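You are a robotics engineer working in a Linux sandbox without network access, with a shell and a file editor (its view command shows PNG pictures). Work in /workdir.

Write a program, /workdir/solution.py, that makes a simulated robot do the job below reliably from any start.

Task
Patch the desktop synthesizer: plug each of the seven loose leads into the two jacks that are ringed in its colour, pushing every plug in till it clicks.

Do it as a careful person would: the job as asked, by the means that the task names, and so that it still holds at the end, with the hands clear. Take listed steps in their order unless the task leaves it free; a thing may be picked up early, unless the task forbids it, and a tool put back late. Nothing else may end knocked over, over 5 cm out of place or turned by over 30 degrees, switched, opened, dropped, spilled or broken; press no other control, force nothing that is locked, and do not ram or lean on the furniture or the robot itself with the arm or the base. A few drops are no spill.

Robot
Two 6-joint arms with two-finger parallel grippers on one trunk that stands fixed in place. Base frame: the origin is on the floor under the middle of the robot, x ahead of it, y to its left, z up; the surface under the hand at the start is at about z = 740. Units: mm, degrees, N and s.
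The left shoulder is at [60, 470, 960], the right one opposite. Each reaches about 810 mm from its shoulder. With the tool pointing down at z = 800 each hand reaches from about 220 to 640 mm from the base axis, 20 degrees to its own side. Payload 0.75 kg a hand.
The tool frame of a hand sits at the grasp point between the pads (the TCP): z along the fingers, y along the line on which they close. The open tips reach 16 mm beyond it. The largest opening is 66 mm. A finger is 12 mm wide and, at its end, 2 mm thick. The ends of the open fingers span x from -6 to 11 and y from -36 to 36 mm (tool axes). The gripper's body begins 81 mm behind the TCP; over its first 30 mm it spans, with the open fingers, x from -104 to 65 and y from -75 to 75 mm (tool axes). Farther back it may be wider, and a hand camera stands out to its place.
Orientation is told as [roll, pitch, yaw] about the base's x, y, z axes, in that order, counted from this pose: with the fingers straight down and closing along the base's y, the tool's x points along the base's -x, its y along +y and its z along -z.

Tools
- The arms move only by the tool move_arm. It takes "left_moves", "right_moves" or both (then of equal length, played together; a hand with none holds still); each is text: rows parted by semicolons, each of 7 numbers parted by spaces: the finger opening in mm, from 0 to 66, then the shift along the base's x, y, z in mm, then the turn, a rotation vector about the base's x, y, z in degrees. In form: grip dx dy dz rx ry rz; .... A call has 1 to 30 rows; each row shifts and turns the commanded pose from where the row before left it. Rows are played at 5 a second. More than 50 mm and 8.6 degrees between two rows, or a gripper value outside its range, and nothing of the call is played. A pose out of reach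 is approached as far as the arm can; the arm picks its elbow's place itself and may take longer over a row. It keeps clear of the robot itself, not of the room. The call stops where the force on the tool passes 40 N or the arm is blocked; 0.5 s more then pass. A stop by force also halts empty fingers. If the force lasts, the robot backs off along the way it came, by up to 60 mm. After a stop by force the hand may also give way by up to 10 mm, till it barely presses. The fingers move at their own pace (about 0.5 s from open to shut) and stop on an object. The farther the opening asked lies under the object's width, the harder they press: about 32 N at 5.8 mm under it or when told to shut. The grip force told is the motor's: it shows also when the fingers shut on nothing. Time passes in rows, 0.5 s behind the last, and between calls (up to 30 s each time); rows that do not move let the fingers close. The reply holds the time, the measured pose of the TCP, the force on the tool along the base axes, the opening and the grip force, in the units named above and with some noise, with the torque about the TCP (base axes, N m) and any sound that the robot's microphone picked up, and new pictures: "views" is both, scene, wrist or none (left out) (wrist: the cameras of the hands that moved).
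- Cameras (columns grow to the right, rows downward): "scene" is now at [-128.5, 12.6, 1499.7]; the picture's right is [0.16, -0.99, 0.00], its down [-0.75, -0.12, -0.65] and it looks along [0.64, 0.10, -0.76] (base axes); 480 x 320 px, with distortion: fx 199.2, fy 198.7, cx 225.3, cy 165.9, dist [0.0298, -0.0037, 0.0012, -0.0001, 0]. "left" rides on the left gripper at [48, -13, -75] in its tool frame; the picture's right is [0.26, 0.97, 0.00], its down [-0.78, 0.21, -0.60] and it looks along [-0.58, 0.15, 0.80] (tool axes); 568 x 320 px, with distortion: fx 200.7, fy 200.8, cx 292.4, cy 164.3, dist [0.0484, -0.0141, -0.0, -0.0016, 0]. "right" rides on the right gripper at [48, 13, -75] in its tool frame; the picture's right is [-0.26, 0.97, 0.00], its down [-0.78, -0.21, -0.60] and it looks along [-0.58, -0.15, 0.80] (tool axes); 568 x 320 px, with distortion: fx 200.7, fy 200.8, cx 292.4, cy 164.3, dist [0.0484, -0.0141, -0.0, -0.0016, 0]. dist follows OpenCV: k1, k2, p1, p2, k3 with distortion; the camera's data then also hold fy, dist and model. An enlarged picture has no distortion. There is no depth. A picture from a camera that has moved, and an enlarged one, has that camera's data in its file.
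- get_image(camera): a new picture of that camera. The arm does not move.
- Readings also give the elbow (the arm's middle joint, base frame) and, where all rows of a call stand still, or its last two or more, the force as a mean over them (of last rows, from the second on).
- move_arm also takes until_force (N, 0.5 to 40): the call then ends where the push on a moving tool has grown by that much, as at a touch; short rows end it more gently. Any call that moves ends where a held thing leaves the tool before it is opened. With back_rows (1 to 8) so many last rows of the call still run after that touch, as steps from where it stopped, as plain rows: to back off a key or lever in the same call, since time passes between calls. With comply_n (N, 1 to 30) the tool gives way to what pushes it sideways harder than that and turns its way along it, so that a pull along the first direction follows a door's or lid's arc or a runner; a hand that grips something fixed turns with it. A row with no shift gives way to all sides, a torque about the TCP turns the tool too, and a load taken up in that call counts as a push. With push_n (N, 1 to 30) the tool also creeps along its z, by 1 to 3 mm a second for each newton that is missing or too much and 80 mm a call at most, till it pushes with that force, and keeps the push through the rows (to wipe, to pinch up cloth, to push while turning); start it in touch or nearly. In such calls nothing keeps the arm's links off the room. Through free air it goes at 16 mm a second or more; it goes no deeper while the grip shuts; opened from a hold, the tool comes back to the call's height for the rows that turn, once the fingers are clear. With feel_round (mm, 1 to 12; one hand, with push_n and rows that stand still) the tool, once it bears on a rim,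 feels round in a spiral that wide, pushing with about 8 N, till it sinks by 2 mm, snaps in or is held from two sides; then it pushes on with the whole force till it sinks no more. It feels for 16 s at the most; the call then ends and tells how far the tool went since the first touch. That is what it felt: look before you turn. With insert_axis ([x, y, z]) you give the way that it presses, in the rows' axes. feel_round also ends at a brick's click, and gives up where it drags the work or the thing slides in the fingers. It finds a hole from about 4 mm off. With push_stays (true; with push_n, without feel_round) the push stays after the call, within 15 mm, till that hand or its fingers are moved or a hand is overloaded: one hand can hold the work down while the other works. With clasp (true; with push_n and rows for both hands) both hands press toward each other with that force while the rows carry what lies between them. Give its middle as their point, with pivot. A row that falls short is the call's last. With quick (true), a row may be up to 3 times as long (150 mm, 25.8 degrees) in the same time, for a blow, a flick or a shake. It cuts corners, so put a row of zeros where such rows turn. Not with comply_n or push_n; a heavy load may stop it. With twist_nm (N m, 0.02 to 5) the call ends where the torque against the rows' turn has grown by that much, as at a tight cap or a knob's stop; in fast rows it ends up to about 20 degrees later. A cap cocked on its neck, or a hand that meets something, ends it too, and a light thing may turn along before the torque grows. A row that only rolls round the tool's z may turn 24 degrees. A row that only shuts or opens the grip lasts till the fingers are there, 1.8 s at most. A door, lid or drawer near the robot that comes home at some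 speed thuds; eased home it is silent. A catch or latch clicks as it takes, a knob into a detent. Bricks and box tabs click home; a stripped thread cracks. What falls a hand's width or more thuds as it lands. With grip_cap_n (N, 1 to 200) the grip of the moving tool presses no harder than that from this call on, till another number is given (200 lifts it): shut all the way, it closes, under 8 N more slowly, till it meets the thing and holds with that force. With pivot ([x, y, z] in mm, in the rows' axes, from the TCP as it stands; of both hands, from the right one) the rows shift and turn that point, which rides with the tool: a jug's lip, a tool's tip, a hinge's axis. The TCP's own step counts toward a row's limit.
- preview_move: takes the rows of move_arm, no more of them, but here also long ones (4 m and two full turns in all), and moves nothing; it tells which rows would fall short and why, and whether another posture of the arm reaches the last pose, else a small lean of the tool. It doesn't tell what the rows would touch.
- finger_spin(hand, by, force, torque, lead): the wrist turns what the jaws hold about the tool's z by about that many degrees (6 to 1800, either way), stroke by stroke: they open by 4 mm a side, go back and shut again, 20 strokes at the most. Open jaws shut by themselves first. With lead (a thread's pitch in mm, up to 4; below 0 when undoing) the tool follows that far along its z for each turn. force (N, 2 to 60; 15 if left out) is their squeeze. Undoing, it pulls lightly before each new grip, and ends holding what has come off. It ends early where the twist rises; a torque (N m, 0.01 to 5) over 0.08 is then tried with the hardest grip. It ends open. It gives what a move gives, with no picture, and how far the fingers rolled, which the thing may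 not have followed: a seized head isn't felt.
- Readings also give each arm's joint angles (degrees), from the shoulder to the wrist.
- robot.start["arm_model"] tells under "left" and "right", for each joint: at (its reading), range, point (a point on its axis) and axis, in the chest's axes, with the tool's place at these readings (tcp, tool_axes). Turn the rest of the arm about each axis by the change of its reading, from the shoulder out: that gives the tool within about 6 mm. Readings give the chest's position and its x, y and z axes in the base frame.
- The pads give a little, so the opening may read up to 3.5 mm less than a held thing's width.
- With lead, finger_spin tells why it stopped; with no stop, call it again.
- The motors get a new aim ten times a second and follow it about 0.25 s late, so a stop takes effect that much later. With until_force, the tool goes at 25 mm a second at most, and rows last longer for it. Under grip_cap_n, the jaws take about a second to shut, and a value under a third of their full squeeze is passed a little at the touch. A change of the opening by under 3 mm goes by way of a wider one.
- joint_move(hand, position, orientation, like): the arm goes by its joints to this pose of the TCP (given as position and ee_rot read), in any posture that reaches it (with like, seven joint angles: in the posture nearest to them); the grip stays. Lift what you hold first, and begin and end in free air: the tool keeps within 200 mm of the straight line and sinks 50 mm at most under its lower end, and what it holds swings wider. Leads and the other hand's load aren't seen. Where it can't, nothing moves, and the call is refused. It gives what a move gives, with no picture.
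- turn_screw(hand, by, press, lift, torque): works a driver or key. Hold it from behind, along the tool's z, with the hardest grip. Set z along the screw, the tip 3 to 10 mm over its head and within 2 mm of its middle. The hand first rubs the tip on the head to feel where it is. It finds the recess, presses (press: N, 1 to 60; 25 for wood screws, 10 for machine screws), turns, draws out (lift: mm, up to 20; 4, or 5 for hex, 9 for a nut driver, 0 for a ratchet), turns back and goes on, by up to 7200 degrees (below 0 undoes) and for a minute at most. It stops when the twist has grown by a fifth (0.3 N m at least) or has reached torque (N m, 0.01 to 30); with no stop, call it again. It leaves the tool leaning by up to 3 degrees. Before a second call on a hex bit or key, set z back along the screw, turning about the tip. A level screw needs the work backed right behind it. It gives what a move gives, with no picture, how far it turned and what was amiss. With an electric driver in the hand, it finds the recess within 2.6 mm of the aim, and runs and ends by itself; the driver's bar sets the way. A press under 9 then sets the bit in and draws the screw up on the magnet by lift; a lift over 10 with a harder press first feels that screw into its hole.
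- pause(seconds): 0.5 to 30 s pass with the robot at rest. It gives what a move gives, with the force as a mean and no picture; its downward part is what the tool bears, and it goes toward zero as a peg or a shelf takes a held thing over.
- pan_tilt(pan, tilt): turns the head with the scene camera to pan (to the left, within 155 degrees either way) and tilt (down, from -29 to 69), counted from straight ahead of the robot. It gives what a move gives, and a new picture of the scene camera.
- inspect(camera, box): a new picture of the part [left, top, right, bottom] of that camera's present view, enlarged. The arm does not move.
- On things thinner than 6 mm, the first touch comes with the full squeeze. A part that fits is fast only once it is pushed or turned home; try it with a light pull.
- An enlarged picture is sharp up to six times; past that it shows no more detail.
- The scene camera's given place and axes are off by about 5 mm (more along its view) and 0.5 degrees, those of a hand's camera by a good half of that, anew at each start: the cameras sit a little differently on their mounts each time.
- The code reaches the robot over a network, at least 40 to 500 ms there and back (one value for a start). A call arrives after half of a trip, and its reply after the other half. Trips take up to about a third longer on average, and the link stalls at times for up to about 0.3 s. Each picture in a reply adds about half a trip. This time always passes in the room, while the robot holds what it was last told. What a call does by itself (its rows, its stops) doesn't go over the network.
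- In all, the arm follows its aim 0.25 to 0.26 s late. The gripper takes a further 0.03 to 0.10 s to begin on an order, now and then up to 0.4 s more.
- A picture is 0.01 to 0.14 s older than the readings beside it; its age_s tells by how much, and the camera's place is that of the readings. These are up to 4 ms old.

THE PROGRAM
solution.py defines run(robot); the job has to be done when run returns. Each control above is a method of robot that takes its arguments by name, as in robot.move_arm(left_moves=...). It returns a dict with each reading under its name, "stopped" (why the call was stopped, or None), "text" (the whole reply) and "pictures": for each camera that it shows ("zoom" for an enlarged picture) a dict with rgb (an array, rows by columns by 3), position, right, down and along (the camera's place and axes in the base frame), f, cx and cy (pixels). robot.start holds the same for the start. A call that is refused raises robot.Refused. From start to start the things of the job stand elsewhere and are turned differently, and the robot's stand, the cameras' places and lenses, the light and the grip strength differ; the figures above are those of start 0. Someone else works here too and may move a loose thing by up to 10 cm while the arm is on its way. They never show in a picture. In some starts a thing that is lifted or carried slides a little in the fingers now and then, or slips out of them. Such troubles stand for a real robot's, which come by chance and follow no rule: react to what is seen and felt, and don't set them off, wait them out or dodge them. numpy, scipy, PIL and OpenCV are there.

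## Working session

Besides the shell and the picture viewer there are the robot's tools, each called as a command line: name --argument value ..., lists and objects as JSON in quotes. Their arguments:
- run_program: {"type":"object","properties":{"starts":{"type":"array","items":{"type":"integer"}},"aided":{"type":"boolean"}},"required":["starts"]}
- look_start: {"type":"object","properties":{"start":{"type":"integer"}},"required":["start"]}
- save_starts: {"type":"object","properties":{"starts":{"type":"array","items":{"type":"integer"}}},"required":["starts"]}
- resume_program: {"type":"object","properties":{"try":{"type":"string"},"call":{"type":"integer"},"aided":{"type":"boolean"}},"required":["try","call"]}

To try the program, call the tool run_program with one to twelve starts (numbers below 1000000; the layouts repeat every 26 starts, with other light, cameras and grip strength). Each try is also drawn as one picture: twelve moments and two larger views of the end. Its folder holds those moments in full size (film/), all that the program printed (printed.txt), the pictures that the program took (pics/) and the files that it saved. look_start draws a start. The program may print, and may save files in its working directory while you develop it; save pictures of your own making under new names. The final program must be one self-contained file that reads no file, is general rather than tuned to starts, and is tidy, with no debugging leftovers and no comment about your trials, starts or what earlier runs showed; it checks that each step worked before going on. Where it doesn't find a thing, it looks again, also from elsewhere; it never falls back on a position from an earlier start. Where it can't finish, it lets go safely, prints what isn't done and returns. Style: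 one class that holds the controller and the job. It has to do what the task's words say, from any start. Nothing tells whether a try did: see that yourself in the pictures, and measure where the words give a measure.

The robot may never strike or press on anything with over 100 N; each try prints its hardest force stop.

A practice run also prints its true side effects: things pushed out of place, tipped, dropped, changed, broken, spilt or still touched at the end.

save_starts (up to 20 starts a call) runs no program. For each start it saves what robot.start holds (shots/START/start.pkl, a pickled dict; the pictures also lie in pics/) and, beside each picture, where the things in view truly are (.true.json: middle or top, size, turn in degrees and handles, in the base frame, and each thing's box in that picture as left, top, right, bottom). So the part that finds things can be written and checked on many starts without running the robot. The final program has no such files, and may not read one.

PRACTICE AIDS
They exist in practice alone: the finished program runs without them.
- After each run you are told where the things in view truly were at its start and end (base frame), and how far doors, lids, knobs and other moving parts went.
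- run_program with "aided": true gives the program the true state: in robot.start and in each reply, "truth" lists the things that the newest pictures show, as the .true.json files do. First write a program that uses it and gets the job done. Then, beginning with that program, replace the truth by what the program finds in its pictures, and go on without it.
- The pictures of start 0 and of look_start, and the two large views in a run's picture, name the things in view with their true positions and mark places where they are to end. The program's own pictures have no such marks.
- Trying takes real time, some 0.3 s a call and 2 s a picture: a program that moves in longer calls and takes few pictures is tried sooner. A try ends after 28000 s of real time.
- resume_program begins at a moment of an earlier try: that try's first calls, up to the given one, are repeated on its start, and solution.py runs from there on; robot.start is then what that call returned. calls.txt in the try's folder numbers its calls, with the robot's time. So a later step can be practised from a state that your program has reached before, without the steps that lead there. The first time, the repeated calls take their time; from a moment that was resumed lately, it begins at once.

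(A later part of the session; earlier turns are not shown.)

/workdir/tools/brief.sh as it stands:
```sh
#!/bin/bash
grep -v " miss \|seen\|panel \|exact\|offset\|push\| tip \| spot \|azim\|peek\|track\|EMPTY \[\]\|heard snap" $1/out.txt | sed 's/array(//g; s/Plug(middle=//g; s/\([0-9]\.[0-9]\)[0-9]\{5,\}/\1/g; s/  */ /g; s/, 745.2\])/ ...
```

View /workdir/tmp/a.png

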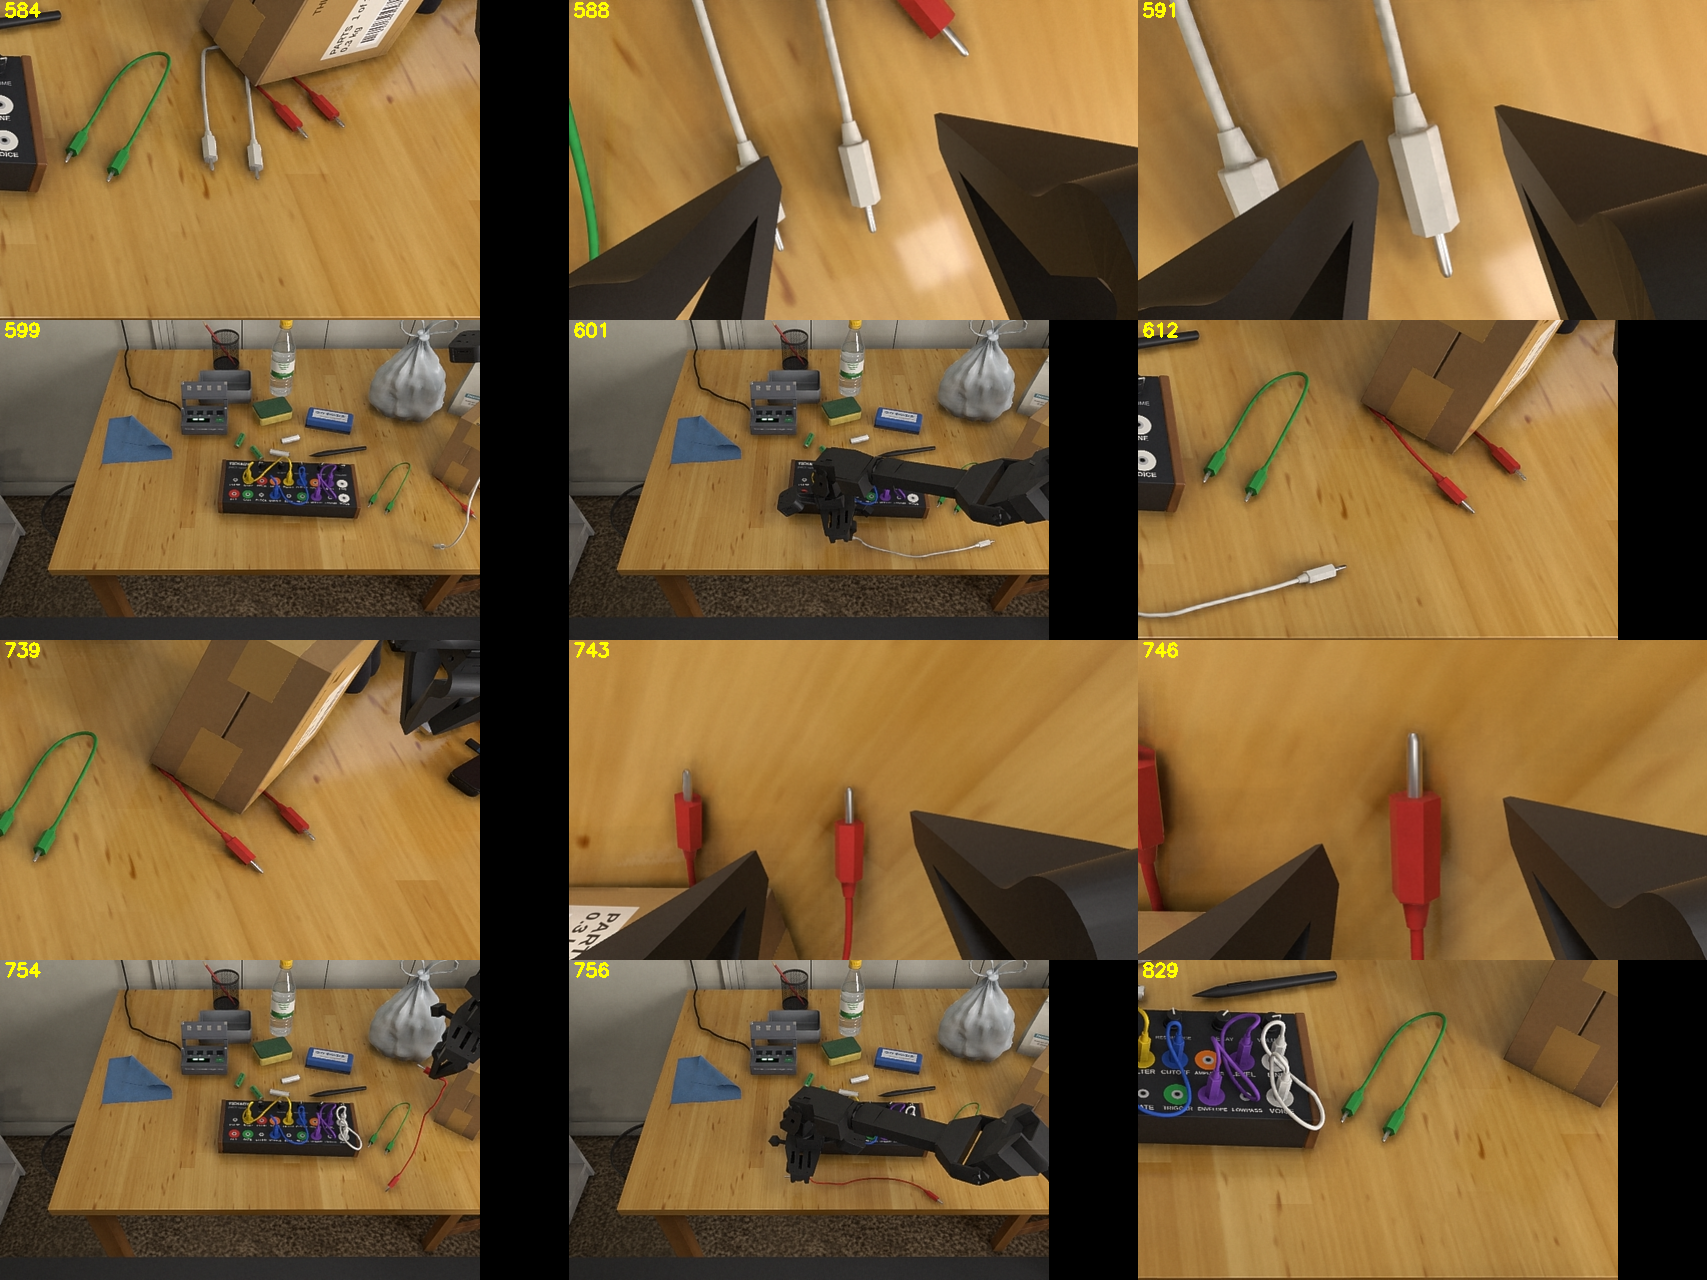

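```bash
cd /workdir && for s in 104 123; do echo "#### $s"; tools/brief.sh runs/032_start$s 105 | grep -v "pull\|heard pop" | sed 's/ | .*//'; done
```

```text
#### 104
 19 == blue t=4.8
 26 PLAN 1.89 right (347,-58)@70 [ 15 180 0 0] jack 14 via (318,79)@97 [ 15 180 0 0] HANG
 38 MATE [ -24 -105 0] 0.5
 42 LAID [ 352.5 -196.8 747.3] -83.33
 69 STOP  3 (right hand):  at 46 N (the reading
blue lead:  3 (right hand):  at 46 N 
 74 == blue t=89.6
 91 PLAN 6.14 right (280,-78)@-80 [ 25 180 -12 0] jack 14 via (318,79)@97 [ 25 180 0 0] HANG
 104 MATE [ -6 -26 0] 0.66
 108 LAID [ 352.6 -194.7 747.5] -83.35
 132 == blue t=159.2
 138 PLAN 5.22 right None [ 40 180 0 0] jack None via (321,55)@97 [ 40 180 0 0] HANG
 152 MATE [-23 -14 0] 0.66
 156 LAID [ 353 -218.5 745 ] -83.36
 161 == blue t=203.4
 168 PLAN 0.63 right (318,59)@110 [ 40 180 0 -12] jack 14
 194 == blue t=243.3
 200 PLAN 2.54 right (367,-192)@-165 [ 0 180 0 0] jack 3 via (364,-167)@-83 [ 0 180 0 0]
 234 == orange t=292.3
 241 PLAN 3.01 left (369,371)@-30 [ 40 180 0 -12] jack 12 via (361,-143)@-83 [ 40 180 0 0] HANG
 253 MATE [-45 -22 0] 0.64
 257 LAID [324.7 126.9 743.6] 97.05
 277 MISS slide -2.1 at [-2.9 -0.8 -0 ] next [1.8 0.4 0 ]
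 291 == orange t=368.4
 297 PLAN 5.91 right (355,136)@110 [ 35 180 -12 -24] jack 15
 324 == purple t=410.7
 331 PLAN 3.25 left (514,244)@21 [ 40 180 0 -12] jack 6 via (361,-143)@-83 [ 40 180 0 0] HANG
 344 MATE [33 3 0] 0.66
 348 LAID [331.9 125.8 746.9] 97.05
 372 == purple t=480.2
 378 PLAN 0.82 right (311,42)@120 [ 40 180 0 -12] jack 16
 404 == yellow t=520.1
 411 PLAN 2.41 left (333,265)@-25 [ 0 180 12 0] jack 10 via (357,260)@82 [ 0 180 0 0] HANG
 423 MATE [-26 41 0] 0.65
 427 LAID [322.8 -10.5 743.9] -97.96
 451 == yellow t=589.4
 457 PLAN 4.23 right (339,-40)@-114 [ 0 180 0 0] jack 13 via (352,-68)@-53 [ 0 180 0 0]
 491 == white t=639.3
 498 PLAN 3.07 right (397,-356)@-166 [-15 180 12 0] jack 17 via (334,-45)@97 [-15 180 0 0] HANG
 511 MATE [-47 -4 0] 0.64
 515 LAID [ 368.5 -319.5 745.5] -82.96
 539 == white t=711.9
 545 PLAN 8.0 right None [ 40 180 0 0] jack None via (365,-293)@-83 [ 40 180 0 0] HANG
 558 MATE [-15 46 0] 0.64
 562 LAID [331.2 -20.4 746.3] 97.04
 568 == white t=753.5
 575 PLAN 0.25 right (357,-293)@-90 [ 40 180 0 0] jack 17
 602 == white t=796.4
 608 PLAN 2.05 right (348,-39)@120 [ 0 180 0 0] jack 8 via (328,-98)@128 [ 0 180 0 0]
 624 TEXT time: 823.0
 626 TEXT time: 826.3
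 627 == white t=828.2
 633 PLAN 2.2 right (325,-104)@140 [ 0 180 0 0] jack 8 via (320,-149)@158 [ 0 180 0 0]
 667 == red t=877.4
 674 PLAN 6.76 right (480,-442)@-160 [-15 0 0 0] jack None via (392,-341)@-82 [-15 0 0 0] HANG
 686 MATE [45 78 0] 0.51
 690 LAID [350.1 -64.5 746.3] 97.8
 694 STOP  1 (right hand):  at 40 N (the reading
 697 == red t=921.7
 704 PLAN 3.24 left (328,-57)@74 [ 0 180 -12 0] jack 0 via (352,284)@83 [ 0 180 0 0] HANG
 716 MATE [ -2 -59 0] 0.64
 720 LAID [316.7 13.4 744.6] -97.2
 744 == red t=988.8
 750 PLAN 3.57 left (285,19)@-130 [ 40 180 0 24] jack 11
 772 MISS slide -0.95 at [ 2.2 -0.2 0 ] next [-0.5 0.1 0 ]
 782 MISS slide -2.54 at [ 0.7 -1.6 0.1] next [-1 1.5 0 ]
 792 MISS slide -2.94 at [-1.2 0.7 0.1] next [1.5 0.5 0 ]
 802 MISS slide -3.0 at [ 3.3 0 -0.1] next [-0 0.5 0 ]
 817 STOP  3 (left hand):  at 42 N 
red lead:  3 (left hand):  at 42 N 
 822 == red t=1079.8
 866 PLAN 4.99 left None [ 40 180 0 0] jack None via (315,1)@-97 [ 40 180 0 0] HANG
 880 MATE [98 29 0] 0.55
 884 LAID [349.3 274.3 745 ] 82.8
 889 == red t=1149.5
 906 PLAN 6.58 left (278,2)@-90 [ 35 180 0 -12] jack 0 via (317,5)@-98 [ 35 180 0 0] HANG
 918 MATE [32 89 0] 0.53
 922 LAID [354.1 277.5 744.3] 81.84
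 946 == red t=1217.8
 952 PLAN 3.12 left (321,226)@140 [ 0 180 0 0] jack 11 via (332,258)@157 [ 0 180 0 0]
 988 == green t=1269.4
 995 PLAN 4.25 right (469,-216)@-150 [-15 180 0 0] jack 5 via (302,3)@112 [-15 180 0 0] HANG
1008 MATE [-6 -7 0] 0.64
1012 LAID [ 405.2 -252.5 744 ] -68.14
1037 == green t=1339.0
1043 PLAN 1.45 right (391,-251)@-90 [ 40 180 0 12] jack 1
1069 == pass t=1377.9
1075 == end t=1377.9
All seven leads are plugged in.
#### 123
 14 == blue t=4.6
 26 PLAN 13.57 right (248,-23)@100 [ 0 180 12 -12] jack 14 via (274,-304)@87 [ 0 180 12 0] HANG
 39 MATE [-44 -8 0] 0.63
 43 LAID [ 255.6 -577.9 745.6] -93.43
 46 STOP  2 (right hand):  at 47 N (the reading
 69 == blue t=85.2
 72 PLAN 18.82 right None [ 40 180 0 0] jack None via (260,-278)@117 [ 40 180 0 0] HANG
 86 MATE [ 11 -40 0] 0.64
 90 LAID [ 383 -524 745.7] -63.46
 95 == blue t=128.2
 99 PLAN 6.05 right (257,-276)@114 [ 40 180 0 0] jack 14
 126 == blue t=166.3
 129 PLAN 6.77 right (320,-357)@-90 [ 35 180 12 24] jack 3
 138 STOP  2 (right hand):  at 40 N (the reading
 156 == orange t=204.7
 160 PLAN 3.0 left (396,284)@10 [ 40 180 0 0] jack 12
 169 STOP  1 (left hand):  at 40 N 
 187 == orange t=244.2
 190 PLAN 11.81 left (390,135)@90 [ 15 180 0 -24] jack 15 via (266,72)@-153 [ 15 180 0 0]
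 223 == purple t=294.2
 227 PLAN 17.66 right (315,122)@-20 [25 0 12 24] jack None via (263,-278)@117 [25 0 0 0] HANG
 240 MATE [-13 -70 0] 0.59
 244 LAID [ 387 -525.4 747.7] -63.04
 249 == purple t=339.5
 253 PLAN 3.39 right (261,-276)@120 [ 40 180 0 0] jack 16
 279 == purple t=377.1
 282 PLAN 2.47 right (394,-389)@-50 [ 40 180 0 24] jack 6
 308 == yellow t=415.3
 312 PLAN 0.33 left (433,118)@10 [ 40 180 0 0] jack 10
 338 == yellow t=453.5
 349 PLAN 4.71 left (435,146)@60 [ 15 180 0 0] jack None via (375,141)@42 [ 15 180 0 0]
 364 == yellow t=479.0
 367 PLAN 1.39 right (379,143)@50 [ 40 180 0 -12] jack 13
 393 == white t=518.4
 397 PLAN 3.88 right (260,-326)@150 [ 35 180 -12 -24] jack 17
 423 == white t=557.1
 426 PLAN 13.23 right None [ 40 180 0 0] jack None via (249,-253)@117 [ 40 180 0 0] HANG
 439 MATE [-21 -28 0] 0.65
 443 LAID [ 373.4 -498.2 748 ] -63.08
 447 STOP  1 (right hand):  at 49 N (the reading
 450 == white t=602.2
 454 PLAN 3.79 right (377,-507)@-40 [ 40 180 0 0] jack 17
 463 STOP  2 (right hand):  at 40 N (the reading
 484 == white t=646.7
 487 PLAN 6.34 right (236,-243)@160 [ 0 0 0 12] jack None via (250,-279)@117 [ 0 0 12 0]
 501 STOP  2 (right hand):  at 52 N (the reading
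 504 == white t=675.3
 507 PLAN 1.35 right (248,-291)@140 [ 40 180 0 -12] jack 8
 534 == red t=715.0
 538 PLAN 32.57 right (311,-576)@-160 [ 0 0 -12 -24] jack None via (237,-253)@117 [ 0 0 12 0] HANG
 551 MATE [-30 -20 0] 0.63
 555 LAID [ 362.2 -495.5 748.9] -62.57
 559 STOP  2 (right hand):  at 45 N (the reading
 562 == red t=762.8
 566 PLAN 9.5 right (388,-516)@-60 [ 40 180 0 0] jack 0
 592 == red t=802.2
 631 PLAN 10.21 left None [ 40 180 0 0] jack None via (250,46)@-123 [ 40 180 0 0] HANG
 646 MATE [-37 -11 0] 0.64
 650 LAID [398.3 278.1 740.8] 57.41
 654 == red t=875.4
 658 PLAN 1.82 left (244,54)@-130 [ 40 180 0 0] jack 0
 684 == red t=915.1
 687 PLAN 5.83 left (382,226)@110 [ 35 180 -12 -24] jack 11
 713 == green t=954.6
 717 PLAN 18.3 right (369,-306)@-180 [ 0 180 0 12] jack None via (237,-256)@117 [ 0 180 12 0] HANG
 730 MATE [-26 -21 0] 0.65
 734 LAID [ 360.5 -500.9 749.5] -62.96
 738 STOP  2 (right hand):  at 48 N (the reading
 741 == green t=1000.8
 745 PLAN 9.39 right (371,-464)@10 [ 25 180 12 0] jack 5 via (237,-256)@117 [ 25 180 12 0] HANG
 757 MATE [-18 -80 0] 0.6
 761 LAID [ 362.4 -499.2 749.8] -63.0
 765 STOP  2 (right hand):  at 53 N (the reading
 788 == green t=1069.8
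 791 PLAN 7.49 right (296,-345)@-180 [ 0 180 12 24] jack 1 via (264,-308)@102 [ 0 180 12 0]
 805 STOP  2 (right hand):  at 47 N (the reading
 827 == pass t=1125.5
 830 == end t=1125.5
All seven leads are plugged in.
```

```bash
cd /workdir && for s in 109; do echo "#### $s"; tools/brief.sh runs/032_start$s 105 | grep -v "pull\|heard pop" | sed 's/ | .*//'; done; grep -h "lead:" runs/032_start104/out.txt | cut -c1-200
```

```text
#### 109
 19 == blue t=4.8
 27 PLAN 2.34 right (259,-5)@100 [ 25 180 12 0] jack 14 via (296,107)@87 [ 25 180 0 0] HANG
 39 MATE [ -4 -18 0] 0.67
 43 LAID [ 283.6 -171.9 741.9] -92.52
 67 == blue t=75.7
 73 PLAN 8.49 right None [ 40 180 0 0] jack None via (296,107)@87 [ 40 180 0 0] HANG
 88 MATE [-31 -24 0] 0.66
 92 LAID [ 283.9 -168 744.8] -92.51
 97 == blue t=122.3
 105 PLAN 0.37 right (294,100)@90 [ 35 180 0 0] jack 14
 131 == blue t=162.5
 137 PLAN 2.34 right (277,-199)@-112 [ 25 180 0 12] jack 3 via (286,-168)@-92 [ 25 180 0 0]
 172 == orange t=211.4
 179 PLAN 0.68 left (418,278)@10 [ 40 180 0 0] jack 12
 206 == orange t=251.9
 250 PLAN 8.17 left None [ 40 180 0 0] jack None via (286,-168)@-92 [ 40 180 0 0] HANG
 263 MATE [ 39 -42 0] 0.67
 267 LAID [296.5 106.4 746.4] 87.87
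 271 == orange t=319.4
 288 PLAN 2.67 right (261,-11)@90 [ 15 180 12 12] jack 15 via (294,31)@88 [ 15 180 0 0] HANG
 300 MATE [ 2 -51 0] 0.64
 304 LAID [ 282.9 -245.2 744.4] -92.13
 328 == orange t=388.6
 334 PLAN 3.27 right (294,-233)@-160 [ 15 180 0 0] jack None via (286,-169)@-92 [ 15 180 0 0]
 350 == orange t=415.0
 356 PLAN 2.32 left (285,-166)@-111 [ 35 180 0 24] jack 12
 384 == purple t=457.9
 391 PLAN 4.99 left (344,203)@10 [ 0 180 0 0] jack 6 via (298,156)@88 [ 0 180 0 0] HANG
 403 MATE [-17 -5 0] 0.68
 407 LAID [ 291.9 -126.3 742.6] -92.15
 431 == purple t=522.8
 437 PLAN 1.45 right (275,-142)@-90 [ 0 180 -12 0] jack 16 via (285,-194)@-92 [ 0 180 0 0]
 473 == yellow t=574.1
 480 PLAN 0.5 left (476,324)@40 [ 40 180 0 0] jack 10
 506 == yellow t=613.4
 512 PLAN 3.74 left (434,232)@70 [ 15 180 0 -12] jack 13 via (421,226)@43 [ 15 180 0 0]
 547 == white t=664.2
 555 PLAN 2.02 right (282,-356)@-170 [ 0 180 0 0] jack 17 via (282,-269)@133 [ 0 180 0 0]
 590 == white t=721.1
 596 PLAN 8.12 right None [ 40 180 0 0] jack None via (275,-68)@103 [ 40 180 0 0] HANG
 609 MATE [-11 39 0] 0.65
 613 LAID [ 335.8 -336.5 746 ] -77.21
 618 == white t=765.3
 626 PLAN 0.24 right (325,-368)@-100 [ 40 180 0 0] jack 17
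 652 == white t=807.5
 658 PLAN 1.25 right (250,-97)@138 [ 40 180 0 -12] jack 8
 685 == red t=848.4
 693 PLAN 6.31 right (324,-503)@-160 [0 0 0 0] jack None via (289,-170)@-92 [0 0 0 0] HANG
 705 MATE [-12 35 0] 0.66
 709 LAID [299.2 104.4 750 ] 88.29
 715 == red t=895.0
 723 PLAN 2.8 left (258,79)@130 [ 15 180 0 0] jack 0 via (280,31)@-107 [ 15 180 0 0] HANG
 736 MATE [-13 33 0] 0.64
 740 LAID [361.6 290.5 741 ] 73.28
 764 == red t=969.6
 770 PLAN 1.75 left (372,302)@100 [ 40 180 0 24] jack 11
 796 == green t=1009.0
 803 PLAN 5.4 right (423,-273)@-153 [-15 0 12 0] jack None via (294,5)@88 [-15 0 0 0] HANG
 816 MATE [-34 -12 0] 0.66
 820 LAID [ 283.8 -265.6 745.4] -91.73
 825 == green t=1057.1
 832 PLAN 2.18 right (288,-288)@-89 [ 40 180 0 0] jack 5
 858 == green t=1100.1
 864 PLAN 4.18 left (296,13)@80 [ 0 180 0 0] jack None via (295,30)@88 [ 0 180 0 0]
 879 == green t=1126.3
 885 PLAN 4.12 left (290,24)@80 [-15 0 0 0] jack None via (295,30)@88 [-15 0 0 0]
 900 == green t=1153.3
 906 PLAN 4.13 left (291,26)@84 [-15 0 0 0] jack None via (295,30)@88 [-15 0 0 0]
 921 == green t=1180.7
 927 PLAN 4.25 left (290,26)@90 [ 15 180 0 0] jack None via (296,80)@88 [ 15 180 0 0]
 942 == green t=1207.4
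 948 PLAN 3.05 left (300,76)@90 [ 35 180 0 -12] jack 1
 974 == pass t=1247.4
 980 == end t=1247.4
All seven leads are plugged in.
blue lead: stopped in row 3 (right hand): the force on the tool passed its limit at 46 N (the readings are from after the stop); the commanded pose is now the measured one
white lead: the hand is held back
red lead: stopped in row 3 (left hand): the force on the tool passed its limit at 42 N (the readings are from after the stop); the commanded pose is now the measured one
```

```bash
cd /workdir && wc -l src/*.py && sed -n 1,420p src/d_job.py
```

```text
  166 src/a_math.py
  151 src/b_kin.py
  323 src/c_see.py
  854 src/d_job.py
   52 src/z_dev.py
 1546 total


class Patcher:
    """Drives the two arms and plugs the leads into the synthesizer."""

    def __init__(self, robot):
        self.robot = robot
        self.state, self.poses = {}, {}
        self.take(robot.start)
        self.scene, self.lens = None, robot.start['pictures']
        self.aim = dict(self.poses)
        self.side = {hand: np.zeros(6) for hand in HANDS}
        self.gap = dict.fromkeys(HANDS, 66.)
        self.eye, self.cast = {}, {}
        self.sightings = {hand: np.c_[0.02 * np.eye(3), np.zeros(3)] for hand in HANDS}
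        for hand in HANDS:
            if hand not in self.lens: continue  #D
            picture, (p, R) = self.lens[hand], self.poses[hand]
            self.eye[hand] = R.T @ camera_axes(picture), (picture['position'] - p) @ R
        self.panel, self.rings, self.palette = None, {}, {}
        self.seated, self.first_seen, self.view, self.ground = set(), {}, [], None
        self.socket, self.hole = None, None
        self.offset = {hand: np.zeros(3) for hand in HANDS}
        self.mishaps, self.unplugged = [], 0
        self.busy, self.held, self.facets, self.taken = None, None, None, None

    # Moving.

    def take(self, reply):
        self.state.update(reply)
        for hand in HANDS:
            if hand + '_position' in reply:
                R = Rotation.from_euler('xyz', reply[hand + '_ee_rot'], degrees=True).as_matrix()
                self.poses[hand] = np.array(reply[hand + '_position'], float), R @ TOOL_DOWN
        return reply

    def call(self, tool, **arguments):
        return self.take(getattr(self.robot, tool)(**arguments))

    def joints(self, hand):
        return inverse(hand, *self.poses[hand])

    def neutral(self, hand):
        """The command under which the hand stays where it is without pushing."""
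        q = self.joints(hand)
        return forward(hand, q + sag(q))

    def command(self, hand, poses, gap=None, touch=False):
        """Plays commanded poses as rows; a stop is a trouble unless a touch is expected."""
        self.gap[hand] = self.gap[hand] if gap is None else gap
        rows = []
        for p, R in poses:
            shift, spin = p - self.aim[hand][0], rotvec(R @ self.aim[hand][1].T)
            count = int(max(norm(shift) / 49.9, norm(spin) / 8.55)) + 1
            rows += [' '.join(f'{value:.4f}' for value in (self.gap[hand], *shift / count, *spin / count))] * count
            self.aim[hand] = p, R
        for k in range(0, len(rows), 30):
            reply = self.call('move_arm', **{hand + '_moves': '; '.join(rows[k:k + 30])})
            if reply['stopped']:
                self.aim[hand] = self.neutral(hand)
                say('   STOP', reply['stopped'][:90])  #D
                if touch:
                    break
                raise Trouble(reply['stopped'])
        return reply

    def follow(self, hand, path, gap=None, speed=45., ease=1.67, trim=0., touch=False, tolerance=25.):
        """Follows a joint path, making up for the joints' sag and friction, and checks that the hand has got there."""
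        poses, last = [], path[0]
        for q in paced(hand, path, speed, ease):
            moving = abs(q - last) > 0.03
            self.side[hand], last = np.where(moving, np.sign(q - last), self.side[hand]), np.where(moving, q, last)
            poses.append(forward(hand, q + sag(q) + self.side[hand] * FRICTION + trim))
        reply = self.command(hand, poses, gap, touch)
        say('    miss', self.poses[hand][0] - forward(hand, path[-1])[0], self.joints(hand), self.state[hand + '_ft_force'])  #D
        if norm(self.poses[hand][0] - forward(hand, path[-1])[0]) > tolerance:
            say('TEXT', reply['text'][:300].replace('\n', ' | '))  #D
            self.aim[hand] = self.neutral(hand)
            raise Trouble('the hand is held back')

    def trim(self, hand):
        """By how much more than foreseen the joints trail their command; true while the hand is free."""
        q = self.joints(hand)
        return np.clip(wrap(inverse(hand, *self.aim[hand]) - q - sag(q) - self.side[hand] * FRICTION), -TRIM, TRIM)

    def line(self, hand, p, R=None, **options):
        """Moves the tool straight to a pose."""
        start, axes = self.poses[hand]
        t = np.linspace(0, 1, 25)[:, None]
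        spin = np.zeros(3) if R is None else rotvec(R @ axes.T)
        path = inverse(hand, start + (p - start) * t, rotmat(spin * t) @ axes)
        self.follow(hand, np.unwrap(path, period=360, axis=0), **options)

    def press(self, hand, p, R, force, trim):
        """Eases the tool to a pose while a force builds up at the held plug's tip."""
        q = inverse(hand, p, R)
        places, axes = forward(hand, q + np.vstack([np.zeros(6), 0.01 * np.eye(6)]))
        tips = places + axes @ (self.held[1] + TIP * self.held[0][:, 0])
        torques = np.degrees(tips[1:] - tips[0]) / 10 @ force
        self.side[hand] = np.where(abs(torques) > STIFFNESS * np.radians(FRICTION) / 2, np.sign(torques), self.side[hand])
        goal = q + sag(q) + self.side[hand] * FRICTION + trim + np.degrees(torques / STIFFNESS)
        path = np.linspace(inverse(hand, *self.aim[hand]), goal, 4)[1:]
        return self.command(hand, zip(*forward(hand, path)))

    def carry(self, hand, stations, wrist, **options):
        """Takes the held plug's middle through stations while the wrist turns; each station has its share of that turn."""
        (p, R), now = self.poses[hand], self.joints(hand)[3:]
        knots = np.array([[*p + R @ self.held[1], 0]] + [[*point, share] for point, share in stations])
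        dense = np.vstack([np.linspace(a, b, 20) for a, b in zip(knots, knots[1:])])
        self.follow(hand, steer(hand, self.held[1], dense[:, :3], now + (wrist - now) * dense[:, 3:]), **options)

    def swing(self, hand, p, R):
        """Goes by the joints to a pose in free air."""
        q = inverse(hand, p, R)
        try:
            reply = self.call('joint_move', hand=hand, position=p.tolist(), like=np.insert(q * JOINT_SIGNS[hand], 2, 0).tolist(),
                              orientation=Rotation.from_matrix(R @ TOOL_DOWN).as_euler('xyz', degrees=True).tolist())
        except self.robot.Refused:
            now, t = self.joints(hand), np.linspace(0, 1, 40)[:, None]
            start = self.poses[hand][0]
            say('REFUSED')  #D
            return self.follow(hand, steer(hand, np.zeros(3), start + (p - start) * t, now[3:] + (q - now)[3:] * t))
        self.aim[hand] = self.neutral(hand) if reply['stopped'] else (p, R)
        if reply['stopped']:
            raise Trouble(reply['stopped'])

    def come_over(self, hand, p, R):
        """Goes high above a pose, with the wrist set for it."""
        self.swing(hand, *forward(hand, steer(hand, np.zeros(3), np.r_[p[:2], 1000.], inverse(hand, p, R)[3:])))

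    def park(self, hand):
        self.swing(hand, np.array([360., SHOULDER[hand][1], 1040.]), tool_axes(0., 10., 0.))

    def grip(self, hand, gap):
        """Sets the fingers with the arm at ease; a stop by force halts them, so they get a second go."""
        for _ in range(2):
            if not self.command(hand, [self.neutral(hand)] * 2, gap, touch=True)['stopped']:
                break

    def withdraw(self):
        """The hand at work lets go, backs out along its fingers, rises and parks."""
        hand, self.held = self.busy, None
        if hand:
            if self.gap[hand] < 17:
                self.grip(hand, 17.)
            (p, R), wrist = self.poses[hand], self.joints(hand)[3:]
            if p[2] < 890:
                back = p + unit(UP - R[:, 2]) * 60
                path = np.vstack([np.linspace(p, back, 10), np.linspace(back, [*back[:2], 980.], 10)])
                self.follow(hand, steer(hand, np.zeros(3), path, np.tile(wrist, (20, 1))), speed=35.)
            self.park(hand)
        self.busy = None

    # Seeing.

    def enlarge(self, camera, corner, size):
        box = np.r_[corner, corner + size].astype(int).tolist()
        return dict(self.robot.inspect(camera=camera, box=box)['pictures']['zoom'])

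    def zoom(self, hand, points):
        """An enlarged picture of these points from a hand's camera."""
        (p, R), (axes, eye) = self.poses[hand], self.eye[hand]
        lens = self.lens[hand]
        size, uv = np.array(lens['rgb'].shape[1::-1]), pixels(lens, ((points - p) @ R - eye) @ axes)
        half = size * np.clip((np.ptp(uv, axis=0) / size).max(), 0.2, 0.98) / 2
        picture = self.enlarge(hand, np.clip((uv.min(0) + uv.max(0)) / 2, half, size - half) - half, 2 * half)
        R = camera_axes(picture) @ axes.T
        self.poses[hand] = picture['position'] - R @ eye, R
        return picture

    def mount(self, hand):
        """How far the hand's camera sits from its given place, in tool axes."""
        return np.linalg.solve(self.sightings[hand][:, :3], self.sightings[hand][:, 3])

    def sight_fingers(self, hand, picture):
        """Learns about the camera's mount from where the open fingertips show."""
        p, R = self.poses[hand]
        for finger in finger_points(self.gap[hand]):
            ray = sight_finger(picture, p + finger[:12] @ R.T)
            if ray is not None:
                across = np.eye(3) - np.outer(ray @ R, ray @ R)
                self.sightings[hand] += np.c_[across, across @ (finger[2] - (picture['position'] - p) @ R)]

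    def placed(self, hand, picture):
        return {**picture, 'position': picture['position'] + self.poses[hand][1] @ self.mount(hand)}

    def fingers(self, hand, sections):
        """Corners of the fingers' outer sections, the finger on the camera's side first."""
        p, R = self.poses[hand]
        points = finger_points(self.state[hand + '_finger_gap'])[:, :4 * sections]
        return p + points[::-1 if self.eye[hand][1][1] > 0 else 1] @ R.T

    def colours(self, hand):
        return {name: colour * self.cast[hand] for name, colour in self.palette.items()}

    def survey(self, low, high, z=TABLE):
        """Enlarged pictures from the head that cover a part of the table, or of a plane above it."""
        uv = project(self.scene, np.array([[x, y, z] for x in (low[0], high[0]) for y in (low[1], high[1])]))
        size, tile = np.array(self.scene['rgb'].shape[1::-1]), np.array([96, 64])
        first, last = np.clip(uv.min(0), 0, size - tile), np.clip(uv.max(0) - tile, 0, size - tile)
        counts = np.ceil(np.maximum(last - first, 0) / (tile - 3)).astype(int) + 1
        corners = itertools.product(*(np.linspace(a, b, n) if n > 1 else [(a + b) / 2] for a, b, n in zip(first, last, counts)))
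        return [self.enlarge('scene', corner, tile) for corner in corners]

    def jack(self, index, panel=None):
        axes, origin = panel or self.panel
        return origin + JACKS[index] @ axes.T

    def front_zone(self):
        return np.maximum(self.panel[1][:2] - [260, 380], WORKSPACE[0]), self.panel[1][:2] + [90, 380]

    def read_panel(self):
        """Finds the synthesizer and the colours of its rings; tells whether each colour has two."""
        self.panel = find_grid([self.scene])
        self.panel = find_grid(pictures := self.survey(*self.front_zone()))
        colours = np.median(plan_view(pictures, self.jack(slice(None))[:, None] + circle(8.5, 24)), 1)
        hues, saturations, values = hsv(colours / np.maximum(colours[colours.min(1).argmax()], 1))
        self.rings = {jack: 'white' if saturations[jack] < 0.25 else min(HUES, key=lambda name: abs(wrap(hues[jack] - HUES[name])))
                      for jack in range(len(JACKS)) if values[jack] > 0.4}
        self.palette = {name: colours[self.jacks_of(name)].mean(0) for name in set(self.rings.values())}
        x, y = self.panel[1][:2]
        self.palette['table'] = np.median(plan_view(pictures, plan_grid((x - 125, y - 300), (x - 75, y + 300), 4., TABLE)), (0, 1))
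        for hand in HANDS:
            self.cast[hand] = table_colour(self.lens[hand]['rgb'], self.palette['table']) / self.palette['table']
        say('panel', self.panel[1], bearing(self.panel[0][:, 0]), self.rings)  #D
        return all(len(self.jacks_of(name)) == 2 for name in LEADS)

    def track_panel(self):
        """Renews the synthesizer's pose, as it slides easily, and checks that no plug has come out again.
        Gives pictures of it and of the table in front."""
        for reach in (5., 45.):
            low, high = self.front_zone()
            pictures, pivot = self.survey(low, high + [2 * reach, 0]), self.panel[1]
            picture, spread = overhead(pictures, pivot, 150 + 2.5 * reach), np.array([reach, reach, 0.01, 0.01, 0.01, reach / 4])
            maps = ring_maps(picture['rgb'], self.palette)
            panel = seek_rings(picture, maps, self.rings, self.panel, pivot, spread)
            panel, count = fit_rings(picture, maps, self.rings, panel, pivot, spread)
            say('  track', panel[1] - pivot, rotvec(panel[0] @ self.panel[0].T), count)  #D
            if count > 120:
                self.panel = panel
                say('  EMPTY', [jack for jack in self.seated if hole_shows(pictures, self.jack(jack))])  #D
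                self.seated = {jack for jack in self.seated if not hole_shows(pictures, self.jack(jack))}
                break
        return pictures

    def extent(self, side):
        """How far out the synthesizer's jacks stand, or the plugs on this side of them lay."""
        x, y, _ = self.panel[1]
        return max([x] + [middle[0] for middle in self.first_seen.values() if (middle[1] - y) * side > 0])

    def read_ground(self, pictures, name):
        """Maps where these pictures show the table bare before and beside the synthesizer, with this lead and without it."""
        P = plan_grid(*WORKSPACE, 2., TABLE + 4)
        view = plan_view(pictures, P)
        wood = table_colour(view, self.palette['table'])
        likeness = np.degrees(np.arccos(np.clip(unit(view) @ unit(wood), -1, 1)))
        bare = ramp(likeness, 6, 4) * ramp(norm(view) / norm(wood), 0.55, 0.7)
        own = (lead_map(view, self.palette, name)[..., 0] > 0.2).astype(np.uint8)
        own = cv2.dilate(cv2.morphologyEx(own, cv2.MORPH_TOPHAT, np.ones((9, 9))), np.ones((5, 5)))
        u, v, _ = np.moveaxis((P - self.panel[1]) @ self.panel[0], -1, 0)
        usable = (u < CASE[0, 0]) | (abs(v) > CASE[1, 1]) & (P[..., 0] < np.where(v > 0, self.extent(1), self.extent(-1)) + 55)
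        self.view, self.ground = pictures, np.dstack([bare * usable, np.maximum(bare, own) * usable]).astype(np.float32)

    def jacks_of(self, name):
        return [jack for jack, ring in self.rings.items() if ring == name]

    def open_jacks(self, name):
        return [jack for jack in self.jacks_of(name) if jack not in self.seated]

    def plausible(self, name, middle, eye):
        """Whether a loose plug of this lead can lie here: not behind the synthesizer's outline, and within its cable's reach."""
        axes, origin = self.panel
        u, v, _ = (middle + (eye - middle) * (origin[2] - middle[2]) / (eye[2] - middle[2]) - origin) @ axes
        return not (-49 < u < 100 and abs(v) < 150) and all(
            norm(middle - self.jack(jack)) < 350 for jack in self.seated.intersection(self.jacks_of(name)))

    def loose_plugs(self, pictures, zone, name, palette=None):
        """The lead's plugs that lie on this part of the table."""
        P = plan_grid(*zone, 1., TABLE + PLUG_RADIUS)
        found = [candidate for candidate in find_plugs(lead_map(plan_view(pictures, P), palette or self.palette, name), P)
                 if self.plausible(name, candidate[1], pictures[0]['position'])]
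        say('  seen', name, [(round(s, 2), m.round(), round(yaw)) for s, m, yaw in found])  #D
        return [Plug(middle, yaw) for score, middle, yaw in found if score > 0.5][:len(self.open_jacks(name))]

    def scan(self, name):
        """Looks for a lead's plugs with the hands' cameras, from several places above the table."""
        for hand, (x, y) in itertools.product(HANDS, ((280., 220.), (430., 330.))):
            self.busy = hand
            self.swing(hand, np.array([x, np.copysign(y, SHOULDER[hand][1]), 950.]), TOOL_DOWN)
            self.grip(hand, 66.)
            size = np.array(self.lens[hand]['rgb'].shape[1::-1]) // 2
            pictures = [self.placed(hand, self.enlarge(hand, size * corner, size)) for corner in np.ndindex(2, 2)]
            draw_plan(pictures, *WORKSPACE)  #D
            self.withdraw()
            if plugs := self.loose_plugs(pictures, WORKSPACE, name, self.colours(hand)):
                return [Plug(plug.middle - self.offset[hand], plug.yaw) for plug in plugs]

    def find_lead(self, name, doubt):
        """The lead's loose plugs: looked for round the synthesizer and where they lay at first, then on the whole table,
        then, and also in doubt, from elsewhere."""
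        pictures, zone = self.track_panel(), self.front_zone()
        draw_plan(pictures, *zone)  #D
        if name in self.first_seen and len(self.open_jacks(name)) == 2:
            pictures += self.survey(*np.clip(self.first_seen[name][:2] + [[-95, -150], [95, 150]], *WORKSPACE))
            zone = WORKSPACE
        plugs = self.loose_plugs(pictures, zone, name)
        if len(plugs) < len(self.open_jacks(name)):
            pictures = self.survey(*WORKSPACE)
            plugs = self.loose_plugs(pictures, WORKSPACE, name)
        self.read_ground(pictures, name)
        return self.scan(name) or plugs if doubt or not plugs else plugs

    def spot_mate(self, name, point):
        """Where the plug that hangs from the held one shows, level with the point where it is expected."""
        P = plan_grid(point - 115, point + 115, 1., point[2])
        now, before = (lead_map(plan_view(pictures, P), self.palette, name)[..., 0]
                       for pictures in (self.survey(point - 60, point + 60, point[2]), self.view))
        new = now * (1 - cv2.dilate(before, np.ones((7, 7))))
        thick = (cv2.GaussianBlur(new, (0, 0), 3) - cv2.GaussianBlur(new, (0, 0), 12)) * np.exp(-(norm(P - point) / 250) ** 2)
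        say('   MATE', P[least(-thick)] - point, thick.max())  #D
        cv2.imwrite(f"m{DEV['calls']:04d}.jpg", (255 * np.dstack([before, now, np.clip(thick, 0, 1)]))[::-1, ::-1].astype(np.uint8))  #D
        return P[least(-thick)] if thick.max() > 0.4 else point

    def spot_plug(self, hand, name, plug, grasp, reach):
        """The lying plug as the hand's camera sees it, within reach of where it is expected, and the grasp that takes it
        with the least turn of the hand."""
        (p, R), facing = self.poses[hand], plug.yaw + grasp[3]
        picture = self.zoom(hand, np.vstack([plug.middle + circle(reach + 32, 8), p + finger_points(self.gap[hand] + 28)[:, 2] @ R.T]))
        note('spot', picture=picture, hand=hand, name=name, plug=tuple(plug), reach=reach, pose=(p, R), gap=self.gap[hand], mount=self.mount(hand), palette=self.colours(hand))  #D
        self.sight_fingers(hand, picture)
        picture = self.placed(hand, picture)
        self.cast[hand] = table_colour(picture['rgb'], self.colours(hand)['table']) / self.palette['table']
        maps = lead_map(picture['rgb'], self.colours(hand), name)
        if reach > 10:
            P = plan_grid(plug.middle - reach - 45, plug.middle + reach + 45, 1., plug.middle[2])
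            found = [Plug(middle, yaw) for _, middle, yaw in find_plugs(sample(maps, project(picture, P)), P)
                     if norm(middle - plug.middle) < reach and abs(wrap(yaw - plug.yaw)) < 30]
            if not found:
                draw(picture, plug.middle, lying(plug.yaw))  #D
                raise Trouble('the plug is not where it was seen')
            plug = min(found, key=lambda other: norm(other.middle - plug.middle))
        shown = finger_mask(picture, self.fingers(hand, 4))
        axes, middle, agreement = fit_plug(picture, maps[..., 0], shown, lying(plug.yaw), plug.middle, (6, 6, 8, 12, 5))
        say('   spot', middle, bearing(axes[:, 0]), 'pitch', -np.degrees(axes[2, 0]), 'agree', agreement, 'mount', self.mount(hand))  #D
        draw(picture, middle, axes)  #D
        if reach <= 10:
            count, facets, exact = match_plug(picture, maps[..., 2], shown, lying(bearing(axes[:, 0])), middle, 12)
            say('   exact', (exact - middle) @ axes, 'pitch', -np.degrees(facets[2, 0]), 'count', round(count))  #D
            if count > 30:
                axes, middle = facets, exact
            elif agreement < 0.45:
                raise Trouble('the plug does not show clearly')
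        elif agreement < 0.35:
            axes, middle = lying(plug.yaw), plug.middle
        yaw, skew = bearing(axes[:, 0]), max(abs(grasp[3]), 8)
        return Plug(middle, yaw), np.r_[grasp[:3], np.clip(wrap(facing - yaw), -skew, skew)]

    def spot_held(self, hand, name, picture):
        """Measures where the plug sits between the fingers; an earlier measure stands unless the picture shows a slip."""
        p, R = self.poses[hand]
        axes, middle = R @ self.held[0], p + R @ self.held[1]
        maps, shown = lead_map(picture['rgb'], self.colours(hand), name), finger_mask(picture, self.fingers(hand, 3)[:1])
        note('held', picture=picture, hand=hand, name=name, pose=(p, R), held=self.held, facets=self.facets, gap=self.state[hand + '_finger_gap'], palettes=[self.colours(hand)])  #D
        pale, pitch, needed = maps[..., 2], 12, 36
        if self.facets is not None:
            pale, pitch = 0 * pale, 4
            needed = max(needed, 14 + gauge_plug(picture, pale, shown, R @ self.facets, middle, (0.4, 0.2, 0.2, 0.5, 0.5, 4))[0])
        _, rough, _ = fit_plug(picture, maps[..., 0], shown, axes, middle, (5, 2, 2, 5, 2))
        count, facets, middle = match_plug(picture, pale, shown, axes, rough, pitch)
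        shift = ((middle - p) @ R - self.held[1]) @ self.held[0]
        say('   held', shift, 'pitch', -np.degrees(facets[:, 0] @ axes[:, 2]), 'count', round(count), 'needed', round(needed), 'angle', np.degrees(np.arccos(facets[:, 0] @ R[:, 2])), 'SLIP' * int(count > needed and self.facets is not None))  #D
        if count > needed and (abs(shift) < [12, 4, 6]).all():
            up = unit(np.cross(facets[:, 0], axes[:, 1]))
            self.held = R.T @ np.c_[facets[:, 0], np.cross(up, facets[:, 0]), up], (middle - p) @ R
            self.facets = R.T @ facets
        if self.facets is not None:  #D
            draw_edges(picture, p + R @ self.held[1], R @ self.facets)  #D

    def spot_panel(self, hand, jack, panel, spread):
        """The panel's pose as the hand's camera sees it, and the picture, which also shows what is over the jack."""
        pivot = self.jack(jack, panel)
        picture = self.zoom(hand, np.vstack([pivot + circle(45 + 2.5 * spread[0], 8), pivot + UP * (62 + spread[0])]))
        picture = self.placed(hand, picture)
        note('panel', picture=picture, hand=hand, jack=jack, panel=panel, spread=spread, palette=self.colours(hand), seated=set(self.seated), rings=self.rings)  #D
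        maps = ring_maps(picture['rgb'], self.colours(hand))
        spread = np.repeat(spread, 3)
        panel = seek_rings(picture, maps, self.rings, panel, pivot, spread)
        panel, count = fit_rings(picture, maps, self.rings, panel, pivot, spread)
        say('   panel', hand, self.jack(jack, panel) - pivot, rotvec(panel[0] @ self.panel[0].T), 'count', count)  #D
        draw_rings(picture, panel)  #D
        if count < 40:
            raise Trouble('the rings do not show clearly')
        return panel, picture

    # Planning.

    def obstacles(self, seated, reach=0.):
        """Boxes to keep clear of, with the plugs in these jacks. Beside the synthesizer, what stands farther out than it,
        than the plugs lay and than this reach is taken to be tall."""
        y = self.panel[1][1]
        boxes = [(*self.panel, *CASE), (*self.panel, (52, -140, 0), (72, 140, 20)),
                 (np.eye(3), 0, (-500, -900, 0), (STAND_FRONT, 900, STAND_TOP))]
        boxes += [(np.eye(3), 0, (max(self.extent(side) + 20, reach), y + side - 350, 0), (1200, y + side + 350, TABLE + 190))
                  for side in (-570, 570)]
        return boxes + [(*self.panel, JACKS[jack] - [5, 5, 0], JACKS[jack] + [5, 5, FRONT - TAIL - 2]) for jack in seated]

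    def costs(self, hand, p, R, gap, boxes):
        """Costs of tool poses; those near an earlier mishap cost more, so that a failed step is tried another way."""
        return pose_cost(hand, p, R, gap, boxes) + sum(
            1.5 * np.exp(-(norm(p - place) / 100) ** 2 - ((R - axes) ** 2).sum((-1, -2)) / 0.4) for place, axes in self.mishaps)

    def grasp_costs(self, hand, plug, grasps, boxes):
        lean, skew = abs(grasps[..., 2]), abs(grasps[..., 3])
        return self.costs(hand, *grasp_pose(plug, grasps), 24., boxes) + lean * (12 + skew) / 720 + (skew / 30) ** 2

    def pick_costs(self, hand, plug):
        """Costs of taking a plug with each grasp; the hand's camera should look down on it, and the table beside it be bare."""
        R = tool_axes(0., GRASPS[..., 0], GRASPS[..., 1], GRASPS[..., 2])
        sight = (R @ unit(grip_point(R) - self.eye[hand][1])[..., None])[..., 0]
        beside = plug.middle + patch(range(-20, 16, 3), (-15, -12, 12, 15)) @ turn(2, plug.yaw).T
```

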